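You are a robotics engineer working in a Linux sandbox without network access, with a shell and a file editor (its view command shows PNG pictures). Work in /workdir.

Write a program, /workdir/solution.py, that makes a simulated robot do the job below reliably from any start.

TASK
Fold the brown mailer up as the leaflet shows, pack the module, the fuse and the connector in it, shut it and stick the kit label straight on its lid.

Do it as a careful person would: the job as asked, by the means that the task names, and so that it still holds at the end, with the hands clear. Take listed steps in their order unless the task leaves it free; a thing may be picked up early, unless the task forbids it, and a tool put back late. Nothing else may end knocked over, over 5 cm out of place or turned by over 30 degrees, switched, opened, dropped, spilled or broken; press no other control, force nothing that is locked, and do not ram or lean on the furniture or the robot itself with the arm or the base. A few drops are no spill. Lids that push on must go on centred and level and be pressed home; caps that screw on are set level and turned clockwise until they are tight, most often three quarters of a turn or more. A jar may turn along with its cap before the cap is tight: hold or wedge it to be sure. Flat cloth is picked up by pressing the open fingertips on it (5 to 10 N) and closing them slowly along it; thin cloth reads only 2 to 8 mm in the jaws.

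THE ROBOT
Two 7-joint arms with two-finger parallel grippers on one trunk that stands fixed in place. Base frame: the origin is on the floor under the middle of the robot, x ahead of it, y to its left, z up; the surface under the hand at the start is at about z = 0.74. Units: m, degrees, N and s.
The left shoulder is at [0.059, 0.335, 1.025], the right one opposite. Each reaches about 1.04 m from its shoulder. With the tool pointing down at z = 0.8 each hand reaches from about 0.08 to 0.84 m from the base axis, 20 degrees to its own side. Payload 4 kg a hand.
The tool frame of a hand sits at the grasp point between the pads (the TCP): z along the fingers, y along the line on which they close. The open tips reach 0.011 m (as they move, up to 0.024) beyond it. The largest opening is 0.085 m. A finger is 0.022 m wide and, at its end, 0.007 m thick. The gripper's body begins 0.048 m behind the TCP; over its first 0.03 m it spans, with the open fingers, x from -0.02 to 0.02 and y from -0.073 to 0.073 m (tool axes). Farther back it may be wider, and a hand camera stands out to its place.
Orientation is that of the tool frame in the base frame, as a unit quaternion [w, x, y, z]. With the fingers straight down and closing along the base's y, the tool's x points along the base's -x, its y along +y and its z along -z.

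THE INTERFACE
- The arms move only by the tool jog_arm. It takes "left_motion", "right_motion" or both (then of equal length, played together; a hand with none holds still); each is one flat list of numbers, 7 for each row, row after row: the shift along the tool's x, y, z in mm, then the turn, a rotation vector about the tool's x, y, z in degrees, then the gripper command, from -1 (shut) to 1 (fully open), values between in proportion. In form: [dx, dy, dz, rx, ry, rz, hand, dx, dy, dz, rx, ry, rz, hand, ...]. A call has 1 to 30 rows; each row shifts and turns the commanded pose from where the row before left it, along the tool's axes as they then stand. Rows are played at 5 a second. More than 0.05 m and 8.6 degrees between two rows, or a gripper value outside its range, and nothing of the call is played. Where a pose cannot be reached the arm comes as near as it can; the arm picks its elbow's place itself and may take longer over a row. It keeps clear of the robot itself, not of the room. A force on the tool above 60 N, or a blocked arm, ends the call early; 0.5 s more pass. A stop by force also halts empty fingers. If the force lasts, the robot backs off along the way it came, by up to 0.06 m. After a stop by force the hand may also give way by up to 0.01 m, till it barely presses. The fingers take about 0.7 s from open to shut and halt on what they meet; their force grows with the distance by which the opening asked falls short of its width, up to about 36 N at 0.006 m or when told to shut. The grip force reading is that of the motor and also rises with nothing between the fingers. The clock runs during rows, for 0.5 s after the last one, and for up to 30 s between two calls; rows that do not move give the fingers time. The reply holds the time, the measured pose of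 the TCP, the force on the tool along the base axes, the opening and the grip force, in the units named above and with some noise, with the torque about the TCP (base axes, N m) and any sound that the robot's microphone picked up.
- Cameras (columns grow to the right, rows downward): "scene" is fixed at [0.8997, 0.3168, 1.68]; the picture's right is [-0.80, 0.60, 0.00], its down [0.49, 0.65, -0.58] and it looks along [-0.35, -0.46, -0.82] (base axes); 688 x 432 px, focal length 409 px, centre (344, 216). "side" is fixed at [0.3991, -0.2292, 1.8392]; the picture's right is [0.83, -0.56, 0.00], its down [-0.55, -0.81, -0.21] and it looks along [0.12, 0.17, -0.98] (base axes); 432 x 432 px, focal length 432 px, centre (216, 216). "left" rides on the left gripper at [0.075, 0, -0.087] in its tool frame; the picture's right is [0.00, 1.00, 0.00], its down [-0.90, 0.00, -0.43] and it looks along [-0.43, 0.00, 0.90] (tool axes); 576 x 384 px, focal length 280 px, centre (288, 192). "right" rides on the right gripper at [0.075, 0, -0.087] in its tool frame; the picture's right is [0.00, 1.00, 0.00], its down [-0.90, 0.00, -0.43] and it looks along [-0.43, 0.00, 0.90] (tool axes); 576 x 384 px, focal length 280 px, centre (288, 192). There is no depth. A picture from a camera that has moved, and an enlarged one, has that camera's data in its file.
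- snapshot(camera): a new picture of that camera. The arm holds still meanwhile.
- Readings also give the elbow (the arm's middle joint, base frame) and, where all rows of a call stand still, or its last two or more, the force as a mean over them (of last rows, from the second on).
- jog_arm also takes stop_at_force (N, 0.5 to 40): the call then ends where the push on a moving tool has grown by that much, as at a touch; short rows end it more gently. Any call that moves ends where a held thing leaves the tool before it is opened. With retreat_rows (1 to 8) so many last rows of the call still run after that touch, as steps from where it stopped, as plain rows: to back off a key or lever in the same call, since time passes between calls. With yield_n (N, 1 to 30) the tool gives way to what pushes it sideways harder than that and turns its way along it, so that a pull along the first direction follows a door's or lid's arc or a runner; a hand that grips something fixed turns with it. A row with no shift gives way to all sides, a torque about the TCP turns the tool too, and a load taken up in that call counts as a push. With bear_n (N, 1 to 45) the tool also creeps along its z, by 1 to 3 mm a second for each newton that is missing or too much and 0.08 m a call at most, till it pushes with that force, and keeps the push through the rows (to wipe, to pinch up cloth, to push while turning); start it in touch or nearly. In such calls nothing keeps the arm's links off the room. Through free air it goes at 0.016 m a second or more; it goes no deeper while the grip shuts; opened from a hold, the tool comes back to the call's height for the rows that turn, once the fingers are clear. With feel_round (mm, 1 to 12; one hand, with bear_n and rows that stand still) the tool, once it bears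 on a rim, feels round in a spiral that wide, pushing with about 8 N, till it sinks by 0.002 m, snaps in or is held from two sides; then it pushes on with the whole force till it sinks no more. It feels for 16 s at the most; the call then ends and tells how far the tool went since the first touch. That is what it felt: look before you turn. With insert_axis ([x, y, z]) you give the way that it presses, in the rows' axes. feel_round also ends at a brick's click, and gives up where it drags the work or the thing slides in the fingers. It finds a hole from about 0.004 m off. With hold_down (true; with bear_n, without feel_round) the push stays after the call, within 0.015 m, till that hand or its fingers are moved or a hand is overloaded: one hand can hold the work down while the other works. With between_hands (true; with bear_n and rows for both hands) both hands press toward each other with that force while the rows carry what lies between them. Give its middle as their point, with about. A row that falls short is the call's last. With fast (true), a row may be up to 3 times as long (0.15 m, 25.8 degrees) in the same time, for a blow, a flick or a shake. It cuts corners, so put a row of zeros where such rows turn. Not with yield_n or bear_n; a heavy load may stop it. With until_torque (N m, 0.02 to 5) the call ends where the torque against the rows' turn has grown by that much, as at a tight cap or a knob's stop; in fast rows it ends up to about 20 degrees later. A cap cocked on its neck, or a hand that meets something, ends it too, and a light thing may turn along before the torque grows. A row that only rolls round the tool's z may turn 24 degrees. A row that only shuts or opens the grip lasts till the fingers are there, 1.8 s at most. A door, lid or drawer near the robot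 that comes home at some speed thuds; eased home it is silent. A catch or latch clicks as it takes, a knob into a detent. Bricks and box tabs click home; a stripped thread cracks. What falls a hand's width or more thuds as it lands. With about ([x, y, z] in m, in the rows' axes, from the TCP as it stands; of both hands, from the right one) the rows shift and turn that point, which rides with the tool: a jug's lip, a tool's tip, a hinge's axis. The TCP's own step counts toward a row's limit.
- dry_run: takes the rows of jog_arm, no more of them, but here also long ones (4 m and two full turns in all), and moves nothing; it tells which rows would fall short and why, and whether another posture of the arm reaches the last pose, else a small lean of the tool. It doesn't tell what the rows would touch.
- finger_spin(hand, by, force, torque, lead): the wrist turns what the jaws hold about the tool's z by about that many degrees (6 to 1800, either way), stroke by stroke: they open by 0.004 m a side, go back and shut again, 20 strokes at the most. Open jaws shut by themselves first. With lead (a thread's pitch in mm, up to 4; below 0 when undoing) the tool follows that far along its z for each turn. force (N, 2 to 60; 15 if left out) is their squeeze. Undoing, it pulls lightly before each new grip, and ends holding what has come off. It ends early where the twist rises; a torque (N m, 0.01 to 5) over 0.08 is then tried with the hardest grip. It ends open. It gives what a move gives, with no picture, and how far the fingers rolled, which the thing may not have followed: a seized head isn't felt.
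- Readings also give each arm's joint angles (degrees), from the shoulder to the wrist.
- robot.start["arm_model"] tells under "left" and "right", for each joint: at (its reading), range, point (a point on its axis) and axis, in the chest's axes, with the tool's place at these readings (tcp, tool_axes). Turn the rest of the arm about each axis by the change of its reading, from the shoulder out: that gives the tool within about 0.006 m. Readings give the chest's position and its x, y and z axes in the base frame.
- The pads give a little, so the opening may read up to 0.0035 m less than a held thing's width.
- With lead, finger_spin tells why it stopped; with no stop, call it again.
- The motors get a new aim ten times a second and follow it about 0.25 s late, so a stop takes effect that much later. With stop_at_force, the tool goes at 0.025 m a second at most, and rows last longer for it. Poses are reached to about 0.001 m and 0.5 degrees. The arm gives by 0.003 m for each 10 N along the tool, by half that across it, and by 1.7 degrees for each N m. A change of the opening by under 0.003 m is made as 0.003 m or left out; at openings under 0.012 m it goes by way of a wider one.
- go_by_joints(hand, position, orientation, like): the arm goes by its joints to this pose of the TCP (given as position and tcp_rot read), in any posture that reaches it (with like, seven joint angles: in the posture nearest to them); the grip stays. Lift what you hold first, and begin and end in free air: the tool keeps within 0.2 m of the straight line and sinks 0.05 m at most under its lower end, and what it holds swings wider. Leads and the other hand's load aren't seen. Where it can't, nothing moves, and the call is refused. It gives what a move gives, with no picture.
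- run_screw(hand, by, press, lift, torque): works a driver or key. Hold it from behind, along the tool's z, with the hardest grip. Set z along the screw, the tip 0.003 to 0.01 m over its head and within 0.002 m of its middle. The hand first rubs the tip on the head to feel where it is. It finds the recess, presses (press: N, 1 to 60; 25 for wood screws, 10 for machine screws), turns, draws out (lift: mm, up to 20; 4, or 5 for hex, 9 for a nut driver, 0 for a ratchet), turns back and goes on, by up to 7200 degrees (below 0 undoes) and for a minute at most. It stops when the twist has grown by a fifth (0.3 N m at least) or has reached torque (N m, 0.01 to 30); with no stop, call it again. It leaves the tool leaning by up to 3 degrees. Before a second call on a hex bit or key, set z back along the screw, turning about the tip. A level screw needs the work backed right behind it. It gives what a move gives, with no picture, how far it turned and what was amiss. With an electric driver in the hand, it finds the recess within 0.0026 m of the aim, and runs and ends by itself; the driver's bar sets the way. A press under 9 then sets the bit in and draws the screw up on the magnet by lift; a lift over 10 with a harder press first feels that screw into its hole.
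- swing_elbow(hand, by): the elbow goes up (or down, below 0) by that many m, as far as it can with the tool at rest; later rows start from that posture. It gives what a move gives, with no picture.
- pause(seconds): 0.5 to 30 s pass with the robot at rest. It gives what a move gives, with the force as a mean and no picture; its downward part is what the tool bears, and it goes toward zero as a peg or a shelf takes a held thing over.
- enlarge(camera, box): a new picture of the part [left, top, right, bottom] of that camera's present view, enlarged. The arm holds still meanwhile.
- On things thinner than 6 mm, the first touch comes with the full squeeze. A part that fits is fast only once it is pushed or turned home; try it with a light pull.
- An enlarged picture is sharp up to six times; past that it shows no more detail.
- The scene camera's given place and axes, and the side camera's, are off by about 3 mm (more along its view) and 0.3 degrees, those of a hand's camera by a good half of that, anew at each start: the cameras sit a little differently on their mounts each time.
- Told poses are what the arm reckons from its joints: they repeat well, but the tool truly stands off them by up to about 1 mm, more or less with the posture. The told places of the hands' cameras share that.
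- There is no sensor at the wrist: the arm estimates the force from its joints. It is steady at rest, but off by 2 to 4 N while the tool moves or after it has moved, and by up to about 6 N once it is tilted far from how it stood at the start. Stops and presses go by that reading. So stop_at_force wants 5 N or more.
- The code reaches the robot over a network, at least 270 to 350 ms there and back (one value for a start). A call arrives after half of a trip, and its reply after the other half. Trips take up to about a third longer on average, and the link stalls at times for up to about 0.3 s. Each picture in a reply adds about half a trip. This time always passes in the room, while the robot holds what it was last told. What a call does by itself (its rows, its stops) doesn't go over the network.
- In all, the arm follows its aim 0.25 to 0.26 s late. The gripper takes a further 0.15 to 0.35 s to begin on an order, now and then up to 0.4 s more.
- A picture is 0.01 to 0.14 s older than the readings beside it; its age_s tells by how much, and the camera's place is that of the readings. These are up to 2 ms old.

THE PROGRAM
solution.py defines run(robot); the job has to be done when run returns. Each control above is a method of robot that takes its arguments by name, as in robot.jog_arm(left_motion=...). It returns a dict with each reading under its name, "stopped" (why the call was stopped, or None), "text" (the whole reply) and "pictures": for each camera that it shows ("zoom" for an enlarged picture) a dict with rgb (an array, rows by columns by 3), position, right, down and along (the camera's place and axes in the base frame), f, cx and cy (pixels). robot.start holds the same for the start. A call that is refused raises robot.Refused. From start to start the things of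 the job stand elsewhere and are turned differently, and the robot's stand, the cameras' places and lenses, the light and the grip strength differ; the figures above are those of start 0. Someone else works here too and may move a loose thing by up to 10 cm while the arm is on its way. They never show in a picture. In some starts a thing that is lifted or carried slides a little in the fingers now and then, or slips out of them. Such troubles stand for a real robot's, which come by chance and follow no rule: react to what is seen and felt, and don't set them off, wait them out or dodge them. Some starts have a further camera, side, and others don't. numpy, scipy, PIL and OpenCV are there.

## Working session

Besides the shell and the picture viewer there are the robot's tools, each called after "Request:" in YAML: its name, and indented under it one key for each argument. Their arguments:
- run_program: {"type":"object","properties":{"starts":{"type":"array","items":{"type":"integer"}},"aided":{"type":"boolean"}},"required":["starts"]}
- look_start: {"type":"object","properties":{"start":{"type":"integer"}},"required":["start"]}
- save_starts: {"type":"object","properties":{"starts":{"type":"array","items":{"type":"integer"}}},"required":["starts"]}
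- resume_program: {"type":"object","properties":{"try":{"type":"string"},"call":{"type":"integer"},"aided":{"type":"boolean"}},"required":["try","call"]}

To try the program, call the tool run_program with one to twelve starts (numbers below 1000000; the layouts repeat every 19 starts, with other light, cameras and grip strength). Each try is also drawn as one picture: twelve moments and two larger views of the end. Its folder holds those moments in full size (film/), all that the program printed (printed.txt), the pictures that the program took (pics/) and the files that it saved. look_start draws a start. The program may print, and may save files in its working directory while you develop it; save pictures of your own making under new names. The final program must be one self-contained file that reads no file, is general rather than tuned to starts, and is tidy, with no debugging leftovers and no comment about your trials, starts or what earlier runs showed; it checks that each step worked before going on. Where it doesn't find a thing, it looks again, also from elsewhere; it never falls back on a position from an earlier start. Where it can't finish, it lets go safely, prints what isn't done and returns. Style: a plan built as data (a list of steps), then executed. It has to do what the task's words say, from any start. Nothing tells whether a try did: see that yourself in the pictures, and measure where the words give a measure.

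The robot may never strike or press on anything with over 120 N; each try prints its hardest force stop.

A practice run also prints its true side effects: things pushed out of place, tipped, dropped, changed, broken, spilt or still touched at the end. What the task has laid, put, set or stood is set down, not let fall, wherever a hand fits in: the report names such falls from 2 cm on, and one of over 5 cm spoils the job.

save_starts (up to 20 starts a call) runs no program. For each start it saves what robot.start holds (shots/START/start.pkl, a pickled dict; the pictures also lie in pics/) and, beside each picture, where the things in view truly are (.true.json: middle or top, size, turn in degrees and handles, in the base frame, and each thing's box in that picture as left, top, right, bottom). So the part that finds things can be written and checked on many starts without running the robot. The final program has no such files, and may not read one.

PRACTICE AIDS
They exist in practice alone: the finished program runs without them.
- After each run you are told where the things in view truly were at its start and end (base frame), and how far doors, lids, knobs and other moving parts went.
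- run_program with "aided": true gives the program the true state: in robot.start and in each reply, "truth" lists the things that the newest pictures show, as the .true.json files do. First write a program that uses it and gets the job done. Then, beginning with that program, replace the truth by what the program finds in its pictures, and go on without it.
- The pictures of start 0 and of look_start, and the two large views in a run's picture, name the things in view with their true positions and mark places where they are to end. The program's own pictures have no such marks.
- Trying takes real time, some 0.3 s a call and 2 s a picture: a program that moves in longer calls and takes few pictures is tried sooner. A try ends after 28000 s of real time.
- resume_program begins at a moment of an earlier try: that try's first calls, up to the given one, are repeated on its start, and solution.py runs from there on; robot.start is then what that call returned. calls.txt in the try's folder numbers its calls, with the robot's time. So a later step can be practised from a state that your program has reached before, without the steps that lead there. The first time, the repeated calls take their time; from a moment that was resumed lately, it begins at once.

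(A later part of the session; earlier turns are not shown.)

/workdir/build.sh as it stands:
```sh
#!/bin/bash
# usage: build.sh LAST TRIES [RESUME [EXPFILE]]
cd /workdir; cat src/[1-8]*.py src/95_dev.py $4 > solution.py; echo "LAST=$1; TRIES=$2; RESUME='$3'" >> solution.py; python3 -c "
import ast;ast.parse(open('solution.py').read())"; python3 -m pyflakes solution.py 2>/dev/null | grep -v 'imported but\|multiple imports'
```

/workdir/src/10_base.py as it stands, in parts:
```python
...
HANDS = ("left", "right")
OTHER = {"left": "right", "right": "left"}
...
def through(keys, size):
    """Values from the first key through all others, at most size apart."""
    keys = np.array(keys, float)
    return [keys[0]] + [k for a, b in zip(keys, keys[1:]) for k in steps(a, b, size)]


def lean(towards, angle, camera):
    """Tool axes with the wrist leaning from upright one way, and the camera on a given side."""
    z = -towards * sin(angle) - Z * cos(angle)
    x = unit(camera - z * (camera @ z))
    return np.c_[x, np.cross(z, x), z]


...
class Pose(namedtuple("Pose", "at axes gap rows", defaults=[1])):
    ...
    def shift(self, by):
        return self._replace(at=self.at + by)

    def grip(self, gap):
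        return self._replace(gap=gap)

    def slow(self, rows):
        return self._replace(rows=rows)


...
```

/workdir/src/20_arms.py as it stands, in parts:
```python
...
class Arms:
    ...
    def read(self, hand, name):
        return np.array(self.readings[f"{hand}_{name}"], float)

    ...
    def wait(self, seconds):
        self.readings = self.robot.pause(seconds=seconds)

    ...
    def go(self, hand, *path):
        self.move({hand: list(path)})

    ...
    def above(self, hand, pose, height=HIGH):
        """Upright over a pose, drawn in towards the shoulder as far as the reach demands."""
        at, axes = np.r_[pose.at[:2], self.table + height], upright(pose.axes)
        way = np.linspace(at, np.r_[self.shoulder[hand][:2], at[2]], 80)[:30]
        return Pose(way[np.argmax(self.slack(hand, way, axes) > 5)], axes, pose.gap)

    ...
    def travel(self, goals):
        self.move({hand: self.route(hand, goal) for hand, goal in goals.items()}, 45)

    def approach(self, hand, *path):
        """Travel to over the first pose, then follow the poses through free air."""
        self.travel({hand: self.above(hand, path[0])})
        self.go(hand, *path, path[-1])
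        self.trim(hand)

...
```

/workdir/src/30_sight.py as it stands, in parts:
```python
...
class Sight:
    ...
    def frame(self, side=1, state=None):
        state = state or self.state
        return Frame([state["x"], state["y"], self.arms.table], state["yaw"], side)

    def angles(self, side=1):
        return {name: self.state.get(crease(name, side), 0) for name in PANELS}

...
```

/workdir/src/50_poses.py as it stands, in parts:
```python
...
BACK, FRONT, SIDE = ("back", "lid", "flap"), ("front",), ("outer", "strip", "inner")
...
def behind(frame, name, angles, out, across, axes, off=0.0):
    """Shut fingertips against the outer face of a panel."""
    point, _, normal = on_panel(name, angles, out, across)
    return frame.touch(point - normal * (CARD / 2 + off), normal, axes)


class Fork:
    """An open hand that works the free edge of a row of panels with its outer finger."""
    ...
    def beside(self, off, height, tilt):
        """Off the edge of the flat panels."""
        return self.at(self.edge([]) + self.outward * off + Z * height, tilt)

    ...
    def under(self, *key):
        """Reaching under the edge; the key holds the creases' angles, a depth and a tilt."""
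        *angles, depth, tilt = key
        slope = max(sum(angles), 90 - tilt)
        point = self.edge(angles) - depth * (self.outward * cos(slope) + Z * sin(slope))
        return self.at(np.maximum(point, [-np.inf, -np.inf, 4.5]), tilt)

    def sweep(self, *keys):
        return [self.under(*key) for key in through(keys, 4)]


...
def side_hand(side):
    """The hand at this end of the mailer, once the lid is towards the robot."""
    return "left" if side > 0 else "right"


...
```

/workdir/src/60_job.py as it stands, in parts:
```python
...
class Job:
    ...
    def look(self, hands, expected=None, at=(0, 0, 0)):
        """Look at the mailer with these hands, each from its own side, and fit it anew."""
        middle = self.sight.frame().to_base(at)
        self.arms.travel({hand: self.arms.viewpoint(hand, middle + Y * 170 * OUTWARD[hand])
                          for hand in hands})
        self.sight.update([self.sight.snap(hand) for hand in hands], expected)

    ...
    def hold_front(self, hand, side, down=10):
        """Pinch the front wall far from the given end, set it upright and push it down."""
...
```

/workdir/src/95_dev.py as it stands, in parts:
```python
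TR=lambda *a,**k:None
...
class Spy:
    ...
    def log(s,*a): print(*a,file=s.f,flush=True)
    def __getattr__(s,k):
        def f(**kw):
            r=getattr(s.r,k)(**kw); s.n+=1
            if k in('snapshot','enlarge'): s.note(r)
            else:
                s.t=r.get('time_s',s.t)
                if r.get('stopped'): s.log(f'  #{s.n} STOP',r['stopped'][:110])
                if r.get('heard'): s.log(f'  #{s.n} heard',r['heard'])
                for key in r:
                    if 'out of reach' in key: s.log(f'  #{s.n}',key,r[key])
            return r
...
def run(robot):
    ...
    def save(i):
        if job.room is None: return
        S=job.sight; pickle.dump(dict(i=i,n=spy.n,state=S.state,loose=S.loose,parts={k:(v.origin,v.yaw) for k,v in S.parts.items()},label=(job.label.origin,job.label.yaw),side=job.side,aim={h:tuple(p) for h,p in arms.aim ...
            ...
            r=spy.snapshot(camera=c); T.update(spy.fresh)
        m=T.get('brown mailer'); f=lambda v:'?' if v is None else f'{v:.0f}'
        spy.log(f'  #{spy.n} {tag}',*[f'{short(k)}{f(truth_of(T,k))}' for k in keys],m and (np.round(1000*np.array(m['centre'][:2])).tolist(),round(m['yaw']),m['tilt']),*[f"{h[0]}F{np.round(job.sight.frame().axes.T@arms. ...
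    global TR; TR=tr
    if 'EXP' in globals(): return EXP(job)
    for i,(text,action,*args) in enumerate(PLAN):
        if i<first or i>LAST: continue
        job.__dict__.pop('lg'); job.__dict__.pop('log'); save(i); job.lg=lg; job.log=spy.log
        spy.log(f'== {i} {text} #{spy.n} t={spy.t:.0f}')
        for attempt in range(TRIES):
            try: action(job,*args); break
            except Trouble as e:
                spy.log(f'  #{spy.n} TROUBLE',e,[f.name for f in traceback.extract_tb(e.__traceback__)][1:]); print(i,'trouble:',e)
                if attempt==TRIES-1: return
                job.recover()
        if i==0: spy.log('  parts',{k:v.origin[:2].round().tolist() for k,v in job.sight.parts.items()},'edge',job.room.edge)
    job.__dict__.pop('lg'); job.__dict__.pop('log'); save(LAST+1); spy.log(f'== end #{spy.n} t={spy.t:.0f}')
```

Request:
resume_program:
  try: "069_start12"
  call: 189
  aided: true

```text
start 12: the program ran to its end; ended at 634 s after 64 calls; force stops 0; side effects: bx box front is still touched; picture: runs/070_start12/film.png
truly, at the start (base frame, m): brown mailer middle [0.342, 0.019, 0.741], turned -81.0 degrees; module middle [0.39, 0.364, 0.749], turned -174.0 degrees; brown mailer inside top [0.346, 0.02, 0.743], turned -81.0 degrees; fuse middle [0.551, 0.325, 0.75], turned 159.0 degrees; connector middle [0.47, 0.302, 0.751], turned -73.0 degrees; kit label middle [0.293, -0.362, 0.815], turned -51.0 degrees; brown mailer right outer wall middle [0.361, -0.099, 0.741], turned to -0.0 degrees (shut 90.0, open 0.0); brown mailer right back ear middle [0.443, -0.078, 0.741], turned to 0.0 degrees (shut 90.0, open 0.0); brown mailer back wall middle [0.427, 0.033, 0.741], turned to -0.0 degrees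 (shut 90.0, open 0.0); brown mailer right wall top middle [0.366, -0.131, 0.741], turned to 0.0 degrees (shut 90.0, open 0.0); brown mailer right front ear middle [0.277, -0.105, 0.741], turned to -0.0 degrees (shut 90.0, open 0.0); brown mailer front wall middle [0.258, 0.006, 0.741], turned to 0.0 degrees (shut 90.0, open 0.0); brown mailer right inner wall middle [0.371, -0.162, 0.741], turned to 0.0 degrees (shut 90.0, open 0.0); masking tape middle [0.797, 0.385, 0.752], turned -82.0 degrees; brown mailer right lid wing middle [0.526, -0.053, 0.741], turned to 0.0 degrees (shut 90.0, open 0.0); brown mailer lid middle [0.509, 0.046, 0.741], turned to -0.0 degrees (shut 90.0, open 0.0)
truly, at the end (base frame, m): brown mailer middle [0.472, -0.004, 0.742], turned 90.0 degrees; module middle [0.39, 0.364, 0.749], turned -174.0 degrees; brown mailer inside top [0.468, -0.004, 0.743], turned 90.0 degrees; fuse middle [0.551, 0.325, 0.75], turned 159.0 degrees; connector middle [0.482, 0.395, 0.751], turned -71.0 degrees; kit label middle [0.293, -0.362, 0.815], turned -51.0 degrees; brown mailer left inner wall middle [0.472, -0.12, 0.82], turned to 23.2 degrees (shut 90.0, open 0.0); brown mailer right front ear middle [0.504, 0.084, 0.769], turned to 89.4 degrees (shut 90.0, open 0.0); brown mailer left wall top middle [0.472, -0.131, 0.791], turned to 37.4 degrees (shut 90.0, open 0.0); brown mailer front wall middle [0.529, -0.004, 0.77], turned to 89.8 degrees (shut 90.0, open 0.0); brown mailer left outer wall middle [0.472, -0.113, 0.764], turned to 51.7 degrees (shut 90.0, open 0.0); brown mailer left front ear middle [0.504, -0.091, 0.769], turned to 91.0 degrees (shut 90.0, open 0.0); brown mailer left back ear middle [0.434, -0.09, 0.774], turned to 93.2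 degrees (shut 90.0, open 0.0); brown mailer left lid wing middle [0.39, -0.105, 0.853], turned to 0.8 degrees (shut 90.0, open 0.0); brown mailer right outer wall middle [0.473, 0.116, 0.742], turned to 0.4 degrees (shut 90.0, open 0.0); brown mailer right back ear middle [0.435, 0.082, 0.774], turned to 94.0 degrees (shut 90.0, open 0.0)
truly, parts that move: brown mailer right outer wall turns from 90 (shut) to 0 (open) degrees: -0 at the start, -0 to 0.5 on the way, 0.4 at the end; brown mailer right back ear turns from 90 (shut) to 0 (open) degrees: 0 at the start, -36.2 to 158.8 on the way, 94 at the end; brown mailer back wall turns from 90 (shut) to 0 (open) degrees: -0 at the start, -0 to 148.8 on the way, 78.5 at the end; brown mailer right wall top turns from 90 (shut) to 0 (open) degrees: 0 at the start, 0 to 0.1 on the way, 0 at the end; brown mailer right front ear turns from 90 (shut) to 0 (open) degrees: -0 at the start, -49.6 to 154.1 on the way, 89.4 at the end; brown mailer front wall turns from 90 (shut) to 0 (open) degrees: 0 at the start, -0.1 to 152.3 on the way, 89.8 at the end; brown mailer right inner wall turns from 90 (shut) to 0 (open) degrees: 0 at the start, 0 to 0 on the way, -0 at the end; brown mailer right lid wing turns from 90 (shut) to 0 (open) degrees: 0 at the start, 0 to 0.6 on the way, 0.5 at the end
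```

```bash
cd /workdir && cat runs/070_start12/log.txt
```

```text
  #193 l (472,-4,90) err -0.2 -0.7 -0.0 mis 0 be-93/? be+96/94 fe-90/? fe+90/90 B75/75 T-4/1 F90/90 L-3/-3
  #199 r (471,-4,90) err -0.9 -0.3 0.3 mis 0 be-93/? be+96/94 fe-90/91 fe+90/90 B76/75 T-4/? F90/89 L-4/-3
  #204 over B? L-3 be-95 o-0 s-0 i-? ([472.0, -4.0], 90, 0) lF[2,3,18]e[-1,-1,9]g3.0 rF[-1,-2,1]e[0,0,0]g0.0
  #208 55 B77 L? be-96 o-0 s-0 i-? ([472.0, -4.0], 90, 0) lF[2,3,18]e[-1,-1,9]g3.0 rF[-1,-4,4]e[0,-1,1]g0.0
  #212 48 B80 L? be-97 o-0 s-0 i-? ([472.0, -4.0], 90, 0) lF[1,3,18]e[-2,-1,9]g3.0 rF[0,-8,10]e[1,-4,5]g0.0
  #217 free B77 L-3 be-95 o-? s-? i-? ([472.0, -4.0], 90, 0) lF[1,2,17]e[-2,-1,9]g3.3 rF[0,-3,0]e[1,1,0]g0.0
  #221 20s B77 L-3 be-95 o-? s-? i-? ([473.0, -5.0], 90, 0) lF[1,1,16]e[-2,-1,9]g3.3 rF[0,-3,0]e[1,1,-1]g0.0
  #227 lifted B77 L? be-? o-0 s-0 i--0 ([474.0, -3.0], 90, 17) lF[-1,0,0]e[-1,0,1]g3.0 rF[-2,-2,0]e[0,0,0]g40.0
  #232 down B? L? be-95 o-7 s-3 i-3 ([471.0, -4.0], 90, 0) lF[2,4,16]e[-2,0,8]g3.0 rF[-2,-2,1]e[0,0,0]g40.0
  #236 up B? L? be-95 o-88 s-5 i-4 ([472.0, -4.0], 90, 0) lF[1,3,15]e[-2,0,8]g3.0 rF[-3,-2,1]e[0,-1,1]g40.0
  #240 (90, 45, 10, 33, 12) B? L? be-95 o-90 s-37 i-12 ([472.0, -4.0], 90, 0) lF[1,3,15]e[-2,-1,8]g3.0 rF[-4,-1,2]e[0,-1,2]g40.3
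  #244 (90, 80, 12, 33, 12) B78 L? be-100 o-90 s-70 i-18 ([472.0, -4.0], 90, 0) lF[1,3,15]e[-2,-1,8]g3.0 rF[-2,-2,6]e[1,-1,4]g40.0
  #248 (90, 100, 12, 33, 12) B78 L? be-98 o-91 s-66 i-44 ([472.0, -4.0], 90, 0) lF[1,2,15]e[-2,-1,9]g3.0 rF[-2,-2,8]e[0,-2,5]g41.1
  #253 free B? L? be-93 o-52 s-37 i-23 ([472.0, -4.0], 90, 0) lF[1,2,15]e[-2,-1,9]g3.0 rF[-1,-2,1]e[0,0,1]g40.0
```

```bash
cd /workdir && cat > exp/a.py <<'E'

def EXP(job):
    arms,sight=job.arms,job.sight; side=-1; hand=side_hand(side); holder=OTHER[hand]
    K=['back','lid','flap',('back ear',side),('outer',side),('strip',side),('inner',side)]; C=('scene','left','right')
    T=lambda tag:TR(tag,*K,cam=C)
    grip=job.hold_front(holder,side); job.look([hand],{'front':90}); frame=sight.frame(side)
    A=sight.angles()
    def push(b,off=0): return behind(frame,'flap',{**A,'back':b},15,25,lean(X,0,X),off)
    arms.approach(hand,push(A['back'],20).shift(Z*60),push(A['back'],20)); T('over')
    for top in (95,105,115):
        arms.go(hand,*[push(b) for b in through([75,top],4)]); T(top)
        arms.wait(4); arms.go(hand,*[push(b) for b in through([top,75],4)]); T('free')
    arms.go(hand,push(75).shift(Z*60))
    fork = Fork(sight.frame(side), SIDE, -6)
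    keys = [(5, 3, 3, 22, 45), (25, 7, 7, 27, 40), (45, 4, 4, 30, 30), (75, 4, 4, 33, 15),
            (88, 6, 6, 33, 12), (90, 45, 10, 33, 12), (90, 80, 12, 33, 12), (90, 100, 12, 33, 12)]
    arms.approach(hand, fork.beside(15, 200, 45), fork.beside(15, 70, 45))
    arms.go(holder, grip.slow(2), grip.shift(Z * 32).slow(4))
    arms.go(hand, fork.beside(12, 5, 45), fork.under(*keys[0]).slow(4))
    arms.go(holder, grip.slow(4), grip.shift(-Z * 10).slow(2)); T('down')
    arms.go(hand, *fork.sweep(*keys[:6]))
    for i in (6,7): arms.go(hand, *fork.sweep(*keys[i-1:i+1])); T(keys[i])
    arms.wait(4)
    arms.go(hand, *fork.sweep(keys[-1], (85, 55, 5, 33, 12), (45, 45, 0, 30, 15))); T('free')
E
./build.sh 20 1 069_start12/state8.pkl exp/a.py
```

```text
(no output)
```

Request:
resume_program:
  try: "069_start12"
  call: 189
  aided: true

```text
start 12: the program crashed; ended at 545 s after 11 calls; force stops 0; side effects: bx box front is still touched; picture: runs/071_start12/film.png
truly, at the start (base frame, m): brown mailer middle [0.342, 0.019, 0.741], turned -81.0 degrees; module middle [0.39, 0.364, 0.749], turned -174.0 degrees; brown mailer inside top [0.346, 0.02, 0.743], turned -81.0 degrees; fuse middle [0.551, 0.325, 0.75], turned 159.0 degrees; connector middle [0.47, 0.302, 0.751], turned -73.0 degrees; kit label middle [0.293, -0.362, 0.815], turned -51.0 degrees; brown mailer right outer wall middle [0.361, -0.099, 0.741], turned to -0.0 degrees (shut 90.0, open 0.0); brown mailer right back ear middle [0.443, -0.078, 0.741], turned to 0.0 degrees (shut 90.0, open 0.0); brown mailer back wall middle [0.427, 0.033, 0.741], turned to -0.0 degrees (shut 90.0, open 0.0); brown mailer right wall top middle [0.366, -0.131, 0.741], turned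 to 0.0 degrees (shut 90.0, open 0.0); brown mailer right front ear middle [0.277, -0.105, 0.741], turned to -0.0 degrees (shut 90.0, open 0.0); brown mailer front wall middle [0.258, 0.006, 0.741], turned to 0.0 degrees (shut 90.0, open 0.0); brown mailer right inner wall middle [0.371, -0.162, 0.741], turned to 0.0 degrees (shut 90.0, open 0.0); masking tape middle [0.797, 0.385, 0.752], turned -82.0 degrees; brown mailer right lid wing middle [0.526, -0.053, 0.741], turned to 0.0 degrees (shut 90.0, open 0.0); brown mailer lid middle [0.509, 0.046, 0.741], turned to -0.0 degrees (shut 90.0, open 0.0)
truly, at the end (base frame, m): brown mailer middle [0.473, -0.004, 0.742], turned 90.0 degrees; module middle [0.39, 0.364, 0.749], turned -174.0 degrees; brown mailer inside top [0.469, -0.004, 0.743], turned 90.0 degrees; fuse middle [0.551, 0.325, 0.75], turned 159.0 degrees; connector middle [0.482, 0.395, 0.751], turned -71.0 degrees; kit label middle [0.293, -0.362, 0.815], turned -51.0 degrees; brown mailer right front ear middle [0.504, 0.084, 0.769], turned to 89.5 degrees (shut 90.0, open 0.0); brown mailer front wall middle [0.529, -0.004, 0.77], turned to 89.9 degrees (shut 90.0, open 0.0); brown mailer right outer wall middle [0.472, 0.116, 0.742], turned to 0.5 degrees (shut 90.0, open 0.0); brown mailer right back ear middle [0.433, 0.082, 0.775], turned to 94.1 degrees (shut 90.0, open 0.0); brown mailer right wall top middle [0.472, 0.149, 0.742], turned to 0.0 degrees (shut 90.0, open 0.0); brown mailer back wall middle [0.409, -0.004, 0.77], turned to 74.7 degrees (shut 90.0, open 0.0); brown mailer tuck flap middle [0.359, -0.004, 0.926], turned to 1.1 degrees (shut 90.0, open 0.0); brown mailer left front ear middle [0.505, -0.091, 0.769], turned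 to 91.0 degrees (shut 90.0, open 0.0); brown mailer right inner wall middle [0.472, 0.18, 0.742], turned to -0.0 degrees (shut 90.0, open 0.0); brown mailer right lid wing middle [0.383, 0.097, 0.851], turned to 0.5 degrees (shut 90.0, open 0.0)
truly, parts that move: brown mailer right outer wall turns from 90 (shut) to 0 (open) degrees: -0 at the start, -0 to 0.5 on the way, 0.5 at the end; brown mailer right back ear turns from 90 (shut) to 0 (open) degrees: 0 at the start, 0 to 94.1 on the way, 94.1 at the end; brown mailer back wall turns from 90 (shut) to 0 (open) degrees: -0 at the start, -0 to 74.7 on the way, 74.7 at the end; brown mailer right wall top turns from 90 (shut) to 0 (open) degrees: 0 at the start, 0 to 0 on the way, 0 at the end; brown mailer right front ear turns from 90 (shut) to 0 (open) degrees: -0 at the start, -0 to 89.5 on the way, 89.5 at the end; brown mailer front wall turns from 90 (shut) to 0 (open) degrees: 0 at the start, 0 to 89.9 on the way, 89.9 at the end; brown mailer right inner wall turns from 90 (shut) to 0 (open) degrees: 0 at the start, 0 to 0 on the way, -0 at the end; brown mailer right lid wing turns from 90 (shut) to 0 (open) degrees: 0 at the start, 0 to 0.5 on the way, 0.5 at the end
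Traceback (most recent call last):
  File "solution.py", line 1587, in run
    if 'EXP' in globals(): return EXP(job)
                                  ~~~^^^^^
  File "solution.py", line 1608, in EXP
    arms.approach(hand,push(A['back'],20).shift(Z*60),push(A['back'],20)); T('over')
    ~~~~~~~~~~~~~^^^^^^^^^^^^^^^^^^^^^^^^^^^^^^^^^^^^^^^^^^^^^^^^^^^^^^^^
  File "solution.py", line 326, in approach
    self.travel({hand: self.above(hand, path[0])})
    ~~~~~~~~~~~^^^^^^^^^^^^^^^^^^^^^^^^^^^^^^^^^^^
  File "solution.py", line 322, in travel
    self.move({hand: self.route(hand, goal) for hand, goal in goals.items()}, 45)
    ~~~~~~~~~^^^^^^^^^^^^^^^^^^^^^^^^^^^^^^^^^^^^^^^^^^^^^^^^^^^^^^^^^^^^^^^^^^^^
  File "solution.py", line 277, in move
    raise Trouble(f"the {hand} hand can't reach its pose")
<run_path>.Trouble: the right hand can't reach its pose
```

```bash
cd /workdir && cat runs/071_start12/log.txt
```

```text
  #193 l (472,-4,90) err -0.2 -0.9 -0.1 mis 0 be-93/? be+96/94 fe-90/? fe+90/90 B75/75 T-4/1 F90/90 L-3/-3
  #199 r (472,-4,90) err -1.1 -0.0 0.5 mis 0 be-93/? be+96/94 fe-90/91 fe+90/90 B76/75 T-4/? F90/90 L-4/-3
  #200 right hand out of reach, approached as far as the arm can row 9 (row 9: the arm would meet the other arm; short by 0.008 m and 4.0 degrees)
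```

```bash
cd /workdir && sed -i "s/15,25,lean(X,0,X),off)/20,45,lean(X,35,X),off)/" exp/a.py && ./build.sh 20 1 069_start12/state8.pkl exp/a.py
```

```text
(no output)
```

Request:
resume_program:
  try: "069_start12"
  call: 189
  aided: true

```text
start 12: the program crashed; ended at 545 s after 11 calls; force stops 0; side effects: bx box front is still touched; picture: runs/072_start12/film.png
truly, at the start (base frame, m): brown mailer middle [0.342, 0.019, 0.741], turned -81.0 degrees; module middle [0.39, 0.364, 0.749], turned -174.0 degrees; brown mailer inside top [0.346, 0.02, 0.743], turned -81.0 degrees; fuse middle [0.551, 0.325, 0.75], turned 159.0 degrees; connector middle [0.47, 0.302, 0.751], turned -73.0 degrees; kit label middle [0.293, -0.362, 0.815], turned -51.0 degrees; brown mailer right outer wall middle [0.361, -0.099, 0.741], turned to -0.0 degrees (shut 90.0, open 0.0); brown mailer right back ear middle [0.443, -0.078, 0.741], turned to 0.0 degrees (shut 90.0, open 0.0); brown mailer back wall middle [0.427, 0.033, 0.741], turned to -0.0 degrees (shut 90.0, open 0.0); brown mailer right wall top middle [0.366, -0.131, 0.741], turned to 0.0 degrees (shut 90.0, open 0.0); brown mailer right front ear middle [0.277, -0.105, 0.741], turned to -0.0 degrees (shut 90.0, open 0.0); brown mailer front wall middle [0.258, 0.006, 0.741], turned to 0.0 degrees (shut 90.0, open 0.0); brown mailer right inner wall middle [0.371, -0.162, 0.741], turned to 0.0 degrees (shut 90.0, open 0.0); masking tape middle [0.797, 0.385, 0.752], turned -82.0 degrees; brown mailer right lid wing middle [0.526, -0.053, 0.741], turned to 0.0 degrees (shut 90.0, open 0.0); brown mailer lid middle [0.509, 0.046, 0.741], turned to -0.0 degrees (shut 90.0, open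 0.0)
truly, at the end (base frame, m): brown mailer middle [0.472, -0.004, 0.741], turned 90.0 degrees; module middle [0.39, 0.364, 0.749], turned -174.0 degrees; brown mailer inside top [0.468, -0.004, 0.743], turned 90.0 degrees; fuse middle [0.551, 0.325, 0.75], turned 159.0 degrees; connector middle [0.482, 0.395, 0.751], turned -71.0 degrees; kit label middle [0.293, -0.362, 0.815], turned -51.0 degrees; brown mailer right front ear middle [0.504, 0.084, 0.769], turned to 89.5 degrees (shut 90.0, open 0.0); brown mailer front wall middle [0.529, -0.004, 0.77], turned to 89.6 degrees (shut 90.0, open 0.0); brown mailer right outer wall middle [0.472, 0.116, 0.742], turned to 0.5 degrees (shut 90.0, open 0.0); brown mailer right back ear middle [0.432, 0.082, 0.775], turned to 94.1 degrees (shut 90.0, open 0.0); brown mailer right wall top middle [0.472, 0.149, 0.742], turned to 0.0 degrees (shut 90.0, open 0.0); brown mailer back wall middle [0.408, -0.003, 0.77], turned to 74.8 degrees (shut 90.0, open 0.0); brown mailer tuck flap middle [0.359, -0.003, 0.926], turned to 1.1 degrees (shut 90.0, open 0.0); brown mailer left front ear middle [0.504, -0.091, 0.769], turned to 91.0 degrees (shut 90.0, open 0.0); brown mailer right inner wall middle [0.472, 0.181, 0.742], turned to -0.0 degrees (shut 90.0, open 0.0); brown mailer right lid wing middle [0.383, 0.097, 0.851], turned to 0.5 degrees (shut 90.0, open 0.0)
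truly, parts that move: brown mailer right outer wall turns from 90 (shut) to 0 (open) degrees: -0 at the start, -0 to 0.5 on the way, 0.5 at the end; brown mailer right back ear turns from 90 (shut) to 0 (open) degrees: 0 at the start, 0 to 94.1 on the way, 94.1 at the end; brown mailer back wall turns from 90 (shut) to 0 (open) degrees: -0 at the start, -0 to 74.8 on the way, 74.8 at the end; brown mailer right wall top turns from 90 (shut) to 0 (open) degrees: 0 at the start, 0 to 0 on the way, 0 at the end; brown mailer right front ear turns from 90 (shut) to 0 (open) degrees: -0 at the start, -0 to 89.5 on the way, 89.5 at the end; brown mailer front wall turns from 90 (shut) to 0 (open) degrees: 0 at the start, 0 to 89.6 on the way, 89.6 at the end; brown mailer right inner wall turns from 90 (shut) to 0 (open) degrees: 0 at the start, 0 to 0 on the way, -0 at the end; brown mailer right lid wing turns from 90 (shut) to 0 (open) degrees: 0 at the start, 0 to 0.5 on the way, 0.5 at the end
Traceback (most recent call last):
  File "solution.py", line 1587, in run
    if 'EXP' in globals(): return EXP(job)
                                  ~~~^^^^^
  File "solution.py", line 1608, in EXP
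    arms.approach(hand,push(A['back'],20).shift(Z*60),push(A['back'],20)); T('over')
    ~~~~~~~~~~~~~^^^^^^^^^^^^^^^^^^^^^^^^^^^^^^^^^^^^^^^^^^^^^^^^^^^^^^^^
  File "solution.py", line 326, in approach
    self.travel({hand: self.above(hand, path[0])})
    ~~~~~~~~~~~^^^^^^^^^^^^^^^^^^^^^^^^^^^^^^^^^^^
  File "solution.py", line 322, in travel
    self.move({hand: self.route(hand, goal) for hand, goal in goals.items()}, 45)
    ~~~~~~~~~^^^^^^^^^^^^^^^^^^^^^^^^^^^^^^^^^^^^^^^^^^^^^^^^^^^^^^^^^^^^^^^^^^^^
  File "solution.py", line 277, in move
    raise Trouble(f"the {hand} hand can't reach its pose")
<run_path>.Trouble: the right hand can't reach its pose
```

```bash
cd /workdir && cat runs/072_start12/log.txt
```

```text
  #193 l (472,-4,90) err -0.2 -0.7 -0.1 mis 0 be-93/? be+96/94 fe-90/? fe+90/90 B75/75 T-4/1 F90/90 L-3/-3
  #199 r (471,-4,90) err -1.0 0.1 0.1 mis 0 be-93/? be+96/94 fe-90/91 fe+90/90 B76/75 T-4/? F90/90 L-4/-3
  #200 right hand out of reach, approached as far as the arm can row 11 (row 11: the arm would meet the other arm; short by 0.015 m and 7.0 degrees)
```

View /workdir/runs/072_start12/film.png

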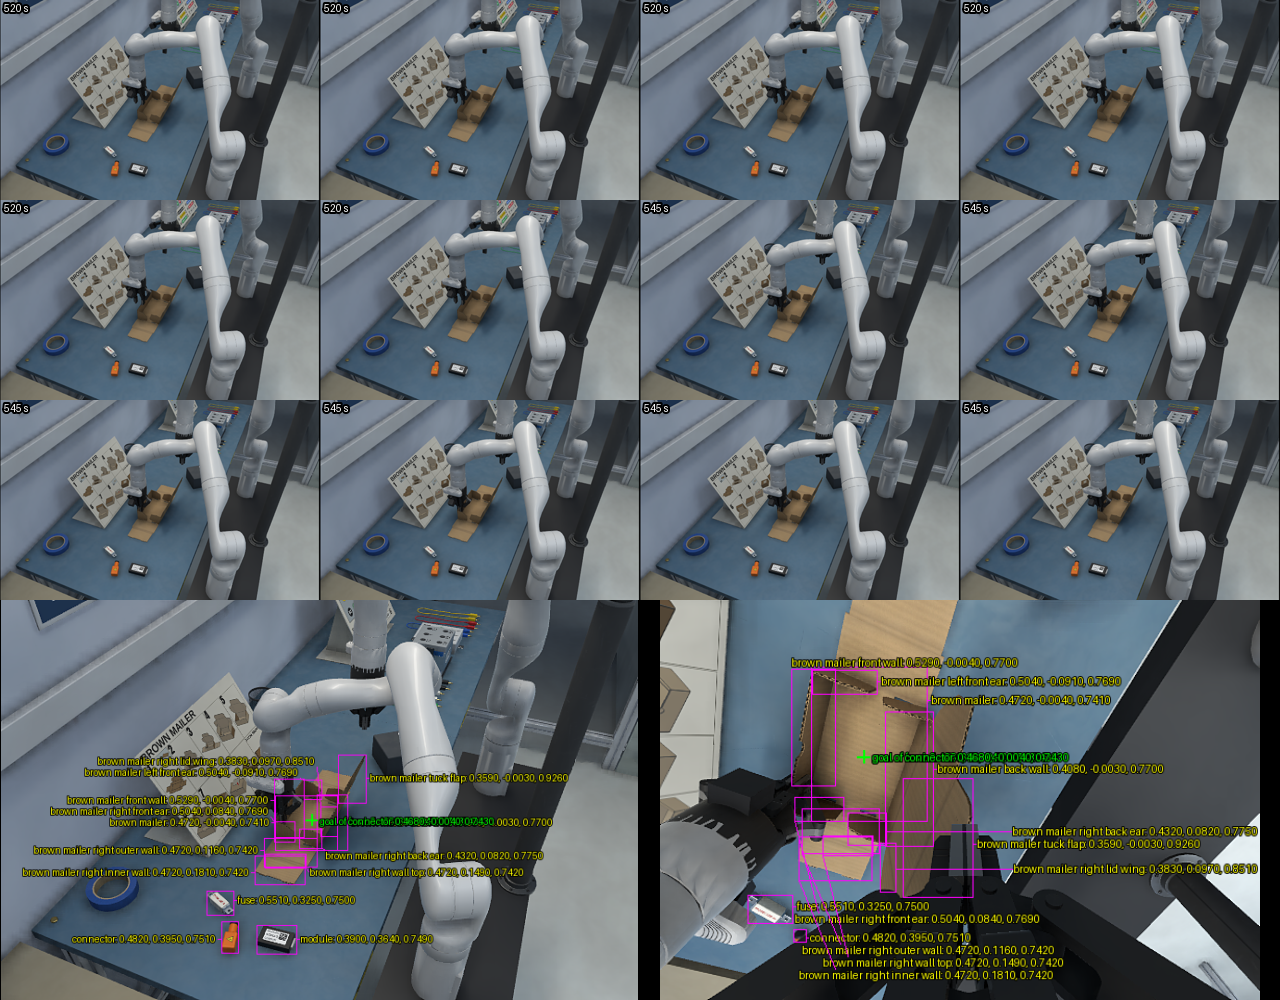

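```bash
cd /workdir && python3 - <<'E'
s=open('src/20_arms.py').read()
s=s.replace('''        """Travel to over the first pose, then follow the poses through free air."""
        self.travel({hand: self.above(hand, path[0])})''','''        """Travel to over the first pose's wrist, then follow the poses through free air."""
        self.travel({hand: self.above(hand, path[0].back(150))})''')
open('src/20_arms.py','w').write(s)
s=open('src/10_base.py').read()
s=s.replace('''    def grip(self, gap):''','''    def back(self, distance):
        return self.shift(-distance * self.axes[:, 2])

    def grip(self, gap):''')
open('src/10_base.py','w').write(s)
s=open('src/95_dev.py').read()
s=s.replace("s.log(f'  #{s.n}',key,r[key])","s.log(f'  #{s.n}',key[:11],r[key],'elbows',r['left_elbow'],r['right_elbow'],'at',r['left_position'],r['right_position'])")
s=s.replace("t={spy.t:.0f}')\n        for attempt","t={spy.t:.0f}',*[np.round(100*arms.read(h,'elbow')).astype(int).tolist() for h in HANDS])\n        for attempt")
open('src/95_dev.py','w').write(s)
E
sed -i "s/; T('over')/; T('over'); job.log(arms.read('left','elbow'),arms.read('left','joint angles'),arms.read('right','elbow'))/" exp/a.py; ./build.sh 20 1 069_start12/state8.pkl exp/a.py
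```

```text
(no output)
```

Request:
resume_program:
  try: "069_start12"
  call: 189
  aided: true

```text
start 12: the program crashed; ended at 594 s after 44 calls; force stops 0; side effects: bx box front is still touched; picture: runs/073_start12/film.png
truly, at the start (base frame, m): brown mailer middle [0.342, 0.019, 0.741], turned -81.0 degrees; module middle [0.39, 0.364, 0.749], turned -174.0 degrees; brown mailer inside top [0.346, 0.02, 0.743], turned -81.0 degrees; fuse middle [0.551, 0.325, 0.75], turned 159.0 degrees; connector middle [0.47, 0.302, 0.751], turned -73.0 degrees; kit label middle [0.293, -0.362, 0.815], turned -51.0 degrees; brown mailer right outer wall middle [0.361, -0.099, 0.741], turned to -0.0 degrees (shut 90.0, open 0.0); brown mailer right back ear middle [0.443, -0.078, 0.741], turned to 0.0 degrees (shut 90.0, open 0.0); brown mailer back wall middle [0.427, 0.033, 0.741], turned to -0.0 degrees (shut 90.0, open 0.0); brown mailer right wall top middle [0.366, -0.131, 0.741], turned to 0.0 degrees (shut 90.0, open 0.0); brown mailer right front ear middle [0.277, -0.105, 0.741], turned to -0.0 degrees (shut 90.0, open 0.0); brown mailer front wall middle [0.258, 0.006, 0.741], turned to 0.0 degrees (shut 90.0, open 0.0); brown mailer right inner wall middle [0.371, -0.162, 0.741], turned to 0.0 degrees (shut 90.0, open 0.0); masking tape middle [0.797, 0.385, 0.752], turned -82.0 degrees; brown mailer right lid wing middle [0.526, -0.053, 0.741], turned to 0.0 degrees (shut 90.0, open 0.0); brown mailer lid middle [0.509, 0.046, 0.741], turned to -0.0 degrees (shut 90.0, open 0.0)
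truly, at the end (base frame, m): brown mailer middle [0.474, -0.004, 0.742], turned 90.0 degrees; module middle [0.39, 0.364, 0.749], turned -174.0 degrees; brown mailer inside top [0.47, -0.004, 0.743], turned 90.0 degrees; fuse middle [0.551, 0.325, 0.75], turned 159.0 degrees; connector middle [0.482, 0.395, 0.751], turned -71.0 degrees; kit label middle [0.293, -0.362, 0.815], turned -51.0 degrees; brown mailer right front ear middle [0.505, 0.084, 0.769], turned to 89.4 degrees (shut 90.0, open 0.0); brown mailer front wall middle [0.531, -0.004, 0.77], turned to 90.5 degrees (shut 90.0, open 0.0); brown mailer right back ear middle [0.442, 0.081, 0.769], turned to 94.1 degrees (shut 90.0, open 0.0); brown mailer right outer wall middle [0.474, 0.116, 0.742], turned to 0.7 degrees (shut 90.0, open 0.0); brown mailer right wall top middle [0.474, 0.148, 0.742], turned to 0.0 degrees (shut 90.0, open 0.0); brown mailer back wall middle [0.418, -0.004, 0.771], turned to 89.5 degrees (shut 90.0, open 0.0); brown mailer tuck flap middle [0.436, -0.004, 0.933], turned to -0.2 degrees (shut 90.0, open 0.0); brown mailer right lid wing middle [0.425, 0.096, 0.855], turned to 0.5 degrees (shut 90.0, open 0.0); brown mailer lid middle [0.425, -0.004, 0.854], turned to 8.5 degrees (shut 90.0, open 0.0); brown mailer left front ear middle [0.506, -0.091, 0.769], turned to 91.0 degrees (shut 90.0, open 0.0)
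truly, parts that move: brown mailer right outer wall turns from 90 (shut) to 0 (open) degrees: -0 at the start, -0 to 0.7 on the way, 0.7 at the end; brown mailer right back ear turns from 90 (shut) to 0 (open) degrees: 0 at the start, 0 to 94.1 on the way, 94.1 at the end; brown mailer back wall turns from 90 (shut) to 0 (open) degrees: -0 at the start, -0 to 92.4 on the way, 89.5 at the end; brown mailer right wall top turns from 90 (shut) to 0 (open) degrees: 0 at the start, 0 to 0 on the way, 0 at the end; brown mailer right front ear turns from 90 (shut) to 0 (open) degrees: -0 at the start, -0 to 89.5 on the way, 89.4 at the end; brown mailer front wall turns from 90 (shut) to 0 (open) degrees: 0 at the start, 0 to 92.4 on the way, 90.5 at the end; brown mailer right inner wall turns from 90 (shut) to 0 (open) degrees: 0 at the start, 0 to 0 on the way, -0 at the end; brown mailer right lid wing turns from 90 (shut) to 0 (open) degrees: 0 at the start, 0 to 0.5 on the way, 0.5 at the end
Traceback (most recent call last):
  File "solution.py", line 1590, in run
    if 'EXP' in globals(): return EXP(job)
                                  ~~~^^^^^
  File "solution.py", line 1619, in EXP
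    arms.approach(hand, fork.beside(15, 200, 45), fork.beside(15, 70, 45))
    ~~~~~~~~~~~~~^^^^^^^^^^^^^^^^^^^^^^^^^^^^^^^^^^^^^^^^^^^^^^^^^^^^^^^^^
  File "solution.py", line 329, in approach
    self.travel({hand: self.above(hand, path[0].back(150))})
    ~~~~~~~~~~~^^^^^^^^^^^^^^^^^^^^^^^^^^^^^^^^^^^^^^^^^^^^^
  File "solution.py", line 325, in travel
    self.move({hand: self.route(hand, goal) for hand, goal in goals.items()}, 45)
    ~~~~~~~~~^^^^^^^^^^^^^^^^^^^^^^^^^^^^^^^^^^^^^^^^^^^^^^^^^^^^^^^^^^^^^^^^^^^^
  File "solution.py", line 280, in move
    raise Trouble(f"the {hand} hand can't reach its pose")
<run_path>.Trouble: the right hand can't reach its pose
```

```bash
cd /workdir && cat runs/073_start12/log.txt
```

```text
  #193 l (472,-4,90) err -0.2 -0.9 -0.1 mis 0 be-93/? be+96/94 fe-90/? fe+90/90 B75/75 T-4/1 F90/90 L-3/-3
  #199 r (471,-4,90) err -1.1 0.0 0.1 mis 0 be-93/? be+96/94 fe-90/91 fe+90/90 B76/75 T-4/? F90/90 L-4/-3
  #204 over B76 L-5 T-0 be-? o-? s-? i-? ([473.0, -4.0], 90, 0) lF[2,2,15]e[-1,-1,9]g3.0 rF[-2,1,10]e[0,0,0]g0.0
[0.243  0.0049 1.2209] [ 61.9  61.5  62.   85.8 -57.3  67.8 -79.6] [ 0.1271 -0.1962  1.4178]
  #208 95 B92 L3 T0 be-? o-? s-? i-? ([473.0, -4.0], 90, 0) lF[2,3,15]e[-1,-1,9]g3.3 rF[-2,-1,1]e[0,0,-4]g0.0
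  #213 free B87 L-1 T0 be-? o-? s-? i-? ([473.0, -4.0], 90, 0) lF[2,2,15]e[-1,-1,9]g3.3 rF[-2,-1,1]e[0,0,-4]g0.0
  #217 105 B92 L12 T1 be-? o-? s-? i-? ([473.0, -4.0], 90, 2) lF[2,2,15]e[-1,-2,9]g3.0 rF[-2,-1,2]e[0,1,-4]g0.0
  #222 free B89 L2 T1 be-? o-? s-? i-? ([473.0, -4.0], 90, 0) lF[2,1,14]e[-1,-2,9]g3.0 rF[-2,-2,1]e[0,0,-3]g0.0
  #226 115 B92 L24 T-8 be-? o-? s-? i-? ([478.0, -6.0], 92, 3) lF[-1,-6,13]e[-1,-4,8]g3.7 rF[-4,5,5]e[-1,2,-3]g0.0
  #231 free B90 L8 T-0 be-? o-? s-? i-? ([475.0, -4.0], 90, 0) lF[1,-1,14]e[-1,-2,8]g3.3 rF[-1,-3,0]e[0,0,-4]g0.0
  #233 right hand  row 4 (row 4: the arm would meet the other arm; short by 0.007 m and 7.0 degrees) elbows [0.242, 0.0049, 1.221] [0.062, -0.1961, 1.4239] at [0.5303, 0.0501, 0.7879] [0.3477, -0.0602, 1.0118]
```

```bash
cd /workdir && cat runs/069_start7/log.txt runs/069_start2/log.txt; tail -5 runs/069_start7/calls.txt; ls runs/069_start2/pics | tail; grep -n "def jpath" -A14 dev/lib.py | cut -c1-220; python3 - <<'E'
import pickle
s=pickle.load(open('/workdir/shots/0/start.pkl','rb'))
print(s['arm_model']['left'])
E
```

```text
== 0 find the mailer, the parts and the label #0 t=0
  #18 lrlrllrr (471,30,61) err 1.0 1.4 -0.5 mis 3
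  parts {'module': [407.0, 503.0], 'fuse': [311.0, 344.0], 'connector': [618.0, 290.0]} edge 200.0
== 1 make room to work #18 t=42
  #22 left hand out of reach, approached as far as the arm can row 2 (row 2: the arm would meet the robot's body; short by 0.004 m and 1.0 degrees)
  #22 TROUBLE the left hand can't reach its pose ['clear_way', 'put_aside', 'pick', 'approach', 'go', 'move']
== 0 find the mailer, the parts and the label #0 t=0
  #18 lrlrllrr (501,-209,277) err 1.0 0.5 -0.3 mis 0
  parts {'fuse': [733.0, 82.0], 'module': [652.0, 97.0], 'connector': [540.0, 90.0]} edge 350.0
== 1 make room to work #18 t=46
  #45 STOP stopped in row 13 (left hand): the held thing left the tool; the commanded pose is now the measured one
  #46 TROUBLE the connector isn't in the fingers ['clear_way', 'put_aside', 'pick', 'check_held']
18 42.3 s snapshot
19 49.4 s jog_arm
20 57.0 s jog_arm
21 59.2 s jog_arm
22 60.4 s jog_arm
020_right.json
020_right.png
025_right.json
025_right.png
033_left.json
033_left.png
046_left.json
046_left.png
059_left.json
059_left.png
32:    def jpath(s,h,p,R,g=None,q0=None):
33-        a=s.arm[h]; q0=s.q(h) if q0 is None else q0; q1=a.best(p,R)
34-        if q1 is None: raise RuntimeError(f'no posture {h} {p}')
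35-        n=max(2,int(np.abs(q1-q0).max()/np.radians(7))+1)
36-        return [a.fk(q0+(q1-q0)*t)[:2]+(g,) for t in np.arange(1,n)/n]+[(p,R,g)]
37-    def travel(s,**T):
38-        r=s.go(**{h:s.jpath(h,*t) for h,t in T.items()},step=0.045,turn=8.4)
39-        return r
40-    def note(s,r):
41-        if 'left_position' in r: s.last=r
42-        for t in r.get('truth',[]) or []: s.truth[t['name']]=t
43-        return r
44-    def meas(s,h): return np.array(s.last[h+'_position'],float),q2R(s.last[h+'_tcp_rot'])
45-    def rows(s,h,way,step=0.03,turn=7,n=None):
46-        p,R=s.cmd[h]; g=s.grip[h]; out=[]
{'at': [-6.86, 27.18, -37.05, 81.31, 16.37, 76.95, 149.18], 'range': [[-175.0, 175.0], [-126.0, 126.0], [-175.0, 175.0], [2.0, 145.0], [-175.0, 175.0], [-117.0, 117.0], [-175.0, 175.0]], 'point': [[0.06, 0.33, -0.1284], [0.0594, 0.3353, 0.0], [0.154, 0.3531, 0.1872], [0.2466, 0.3591, 0.3761], [0.4182, 0.2496, 0.3307], [0.5067, 0.1966, 0.3068], [0.5066, 0.1964, 0.1394]], 'axis': [[0.0, 0.0, -1.0], [-0.1194, 0.9928, 0.0], [0.4535, 0.0545, 0.8896], [0.4368, 0.8564, -0.2752], [0.8365, -0.4993, -0.2259], [0.5124, 0.8588, -0.0006], [-0.0003, -0.0005, -1.0]], 'slides': [False, False, False, False, False, False, False], 'tcp': [0.5065, 0.1963, -0.0027], 'tool_axes': [[-1.0, 0.0, 0.0003], [0.0, 1.0, -0.0005], [-0.0003, -0.0005, -1.0]]}
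```

```bash
cd /workdir && python3 -c "
from PIL import Image
import glob
fs=['runs/069_start2/pics/059_left.png']+sorted(glob.glob('runs/069_start2/film/*'))[-1:]
ims=[Image.open(f).convert('RGB') for f in fs]
W=sum(i.width for i in ims); o=Image.new('RGB',(W,max(i.height for i in ims))); x=0
for i in ims: o.paste(i,(x,0)); x+=i.width
o.save('tmp/o.png')"; tail -8 runs/069_start2/calls.txt
```

```text
39 102.2 s jog_arm
40 103.4 s jog_arm
41 107.7 s jog_arm
42 109.7 s jog_arm
43 110.0 s snapshot
44 111.7 s jog_arm
45 116.0 s jog_arm
46 117.0 s jog_arm
```

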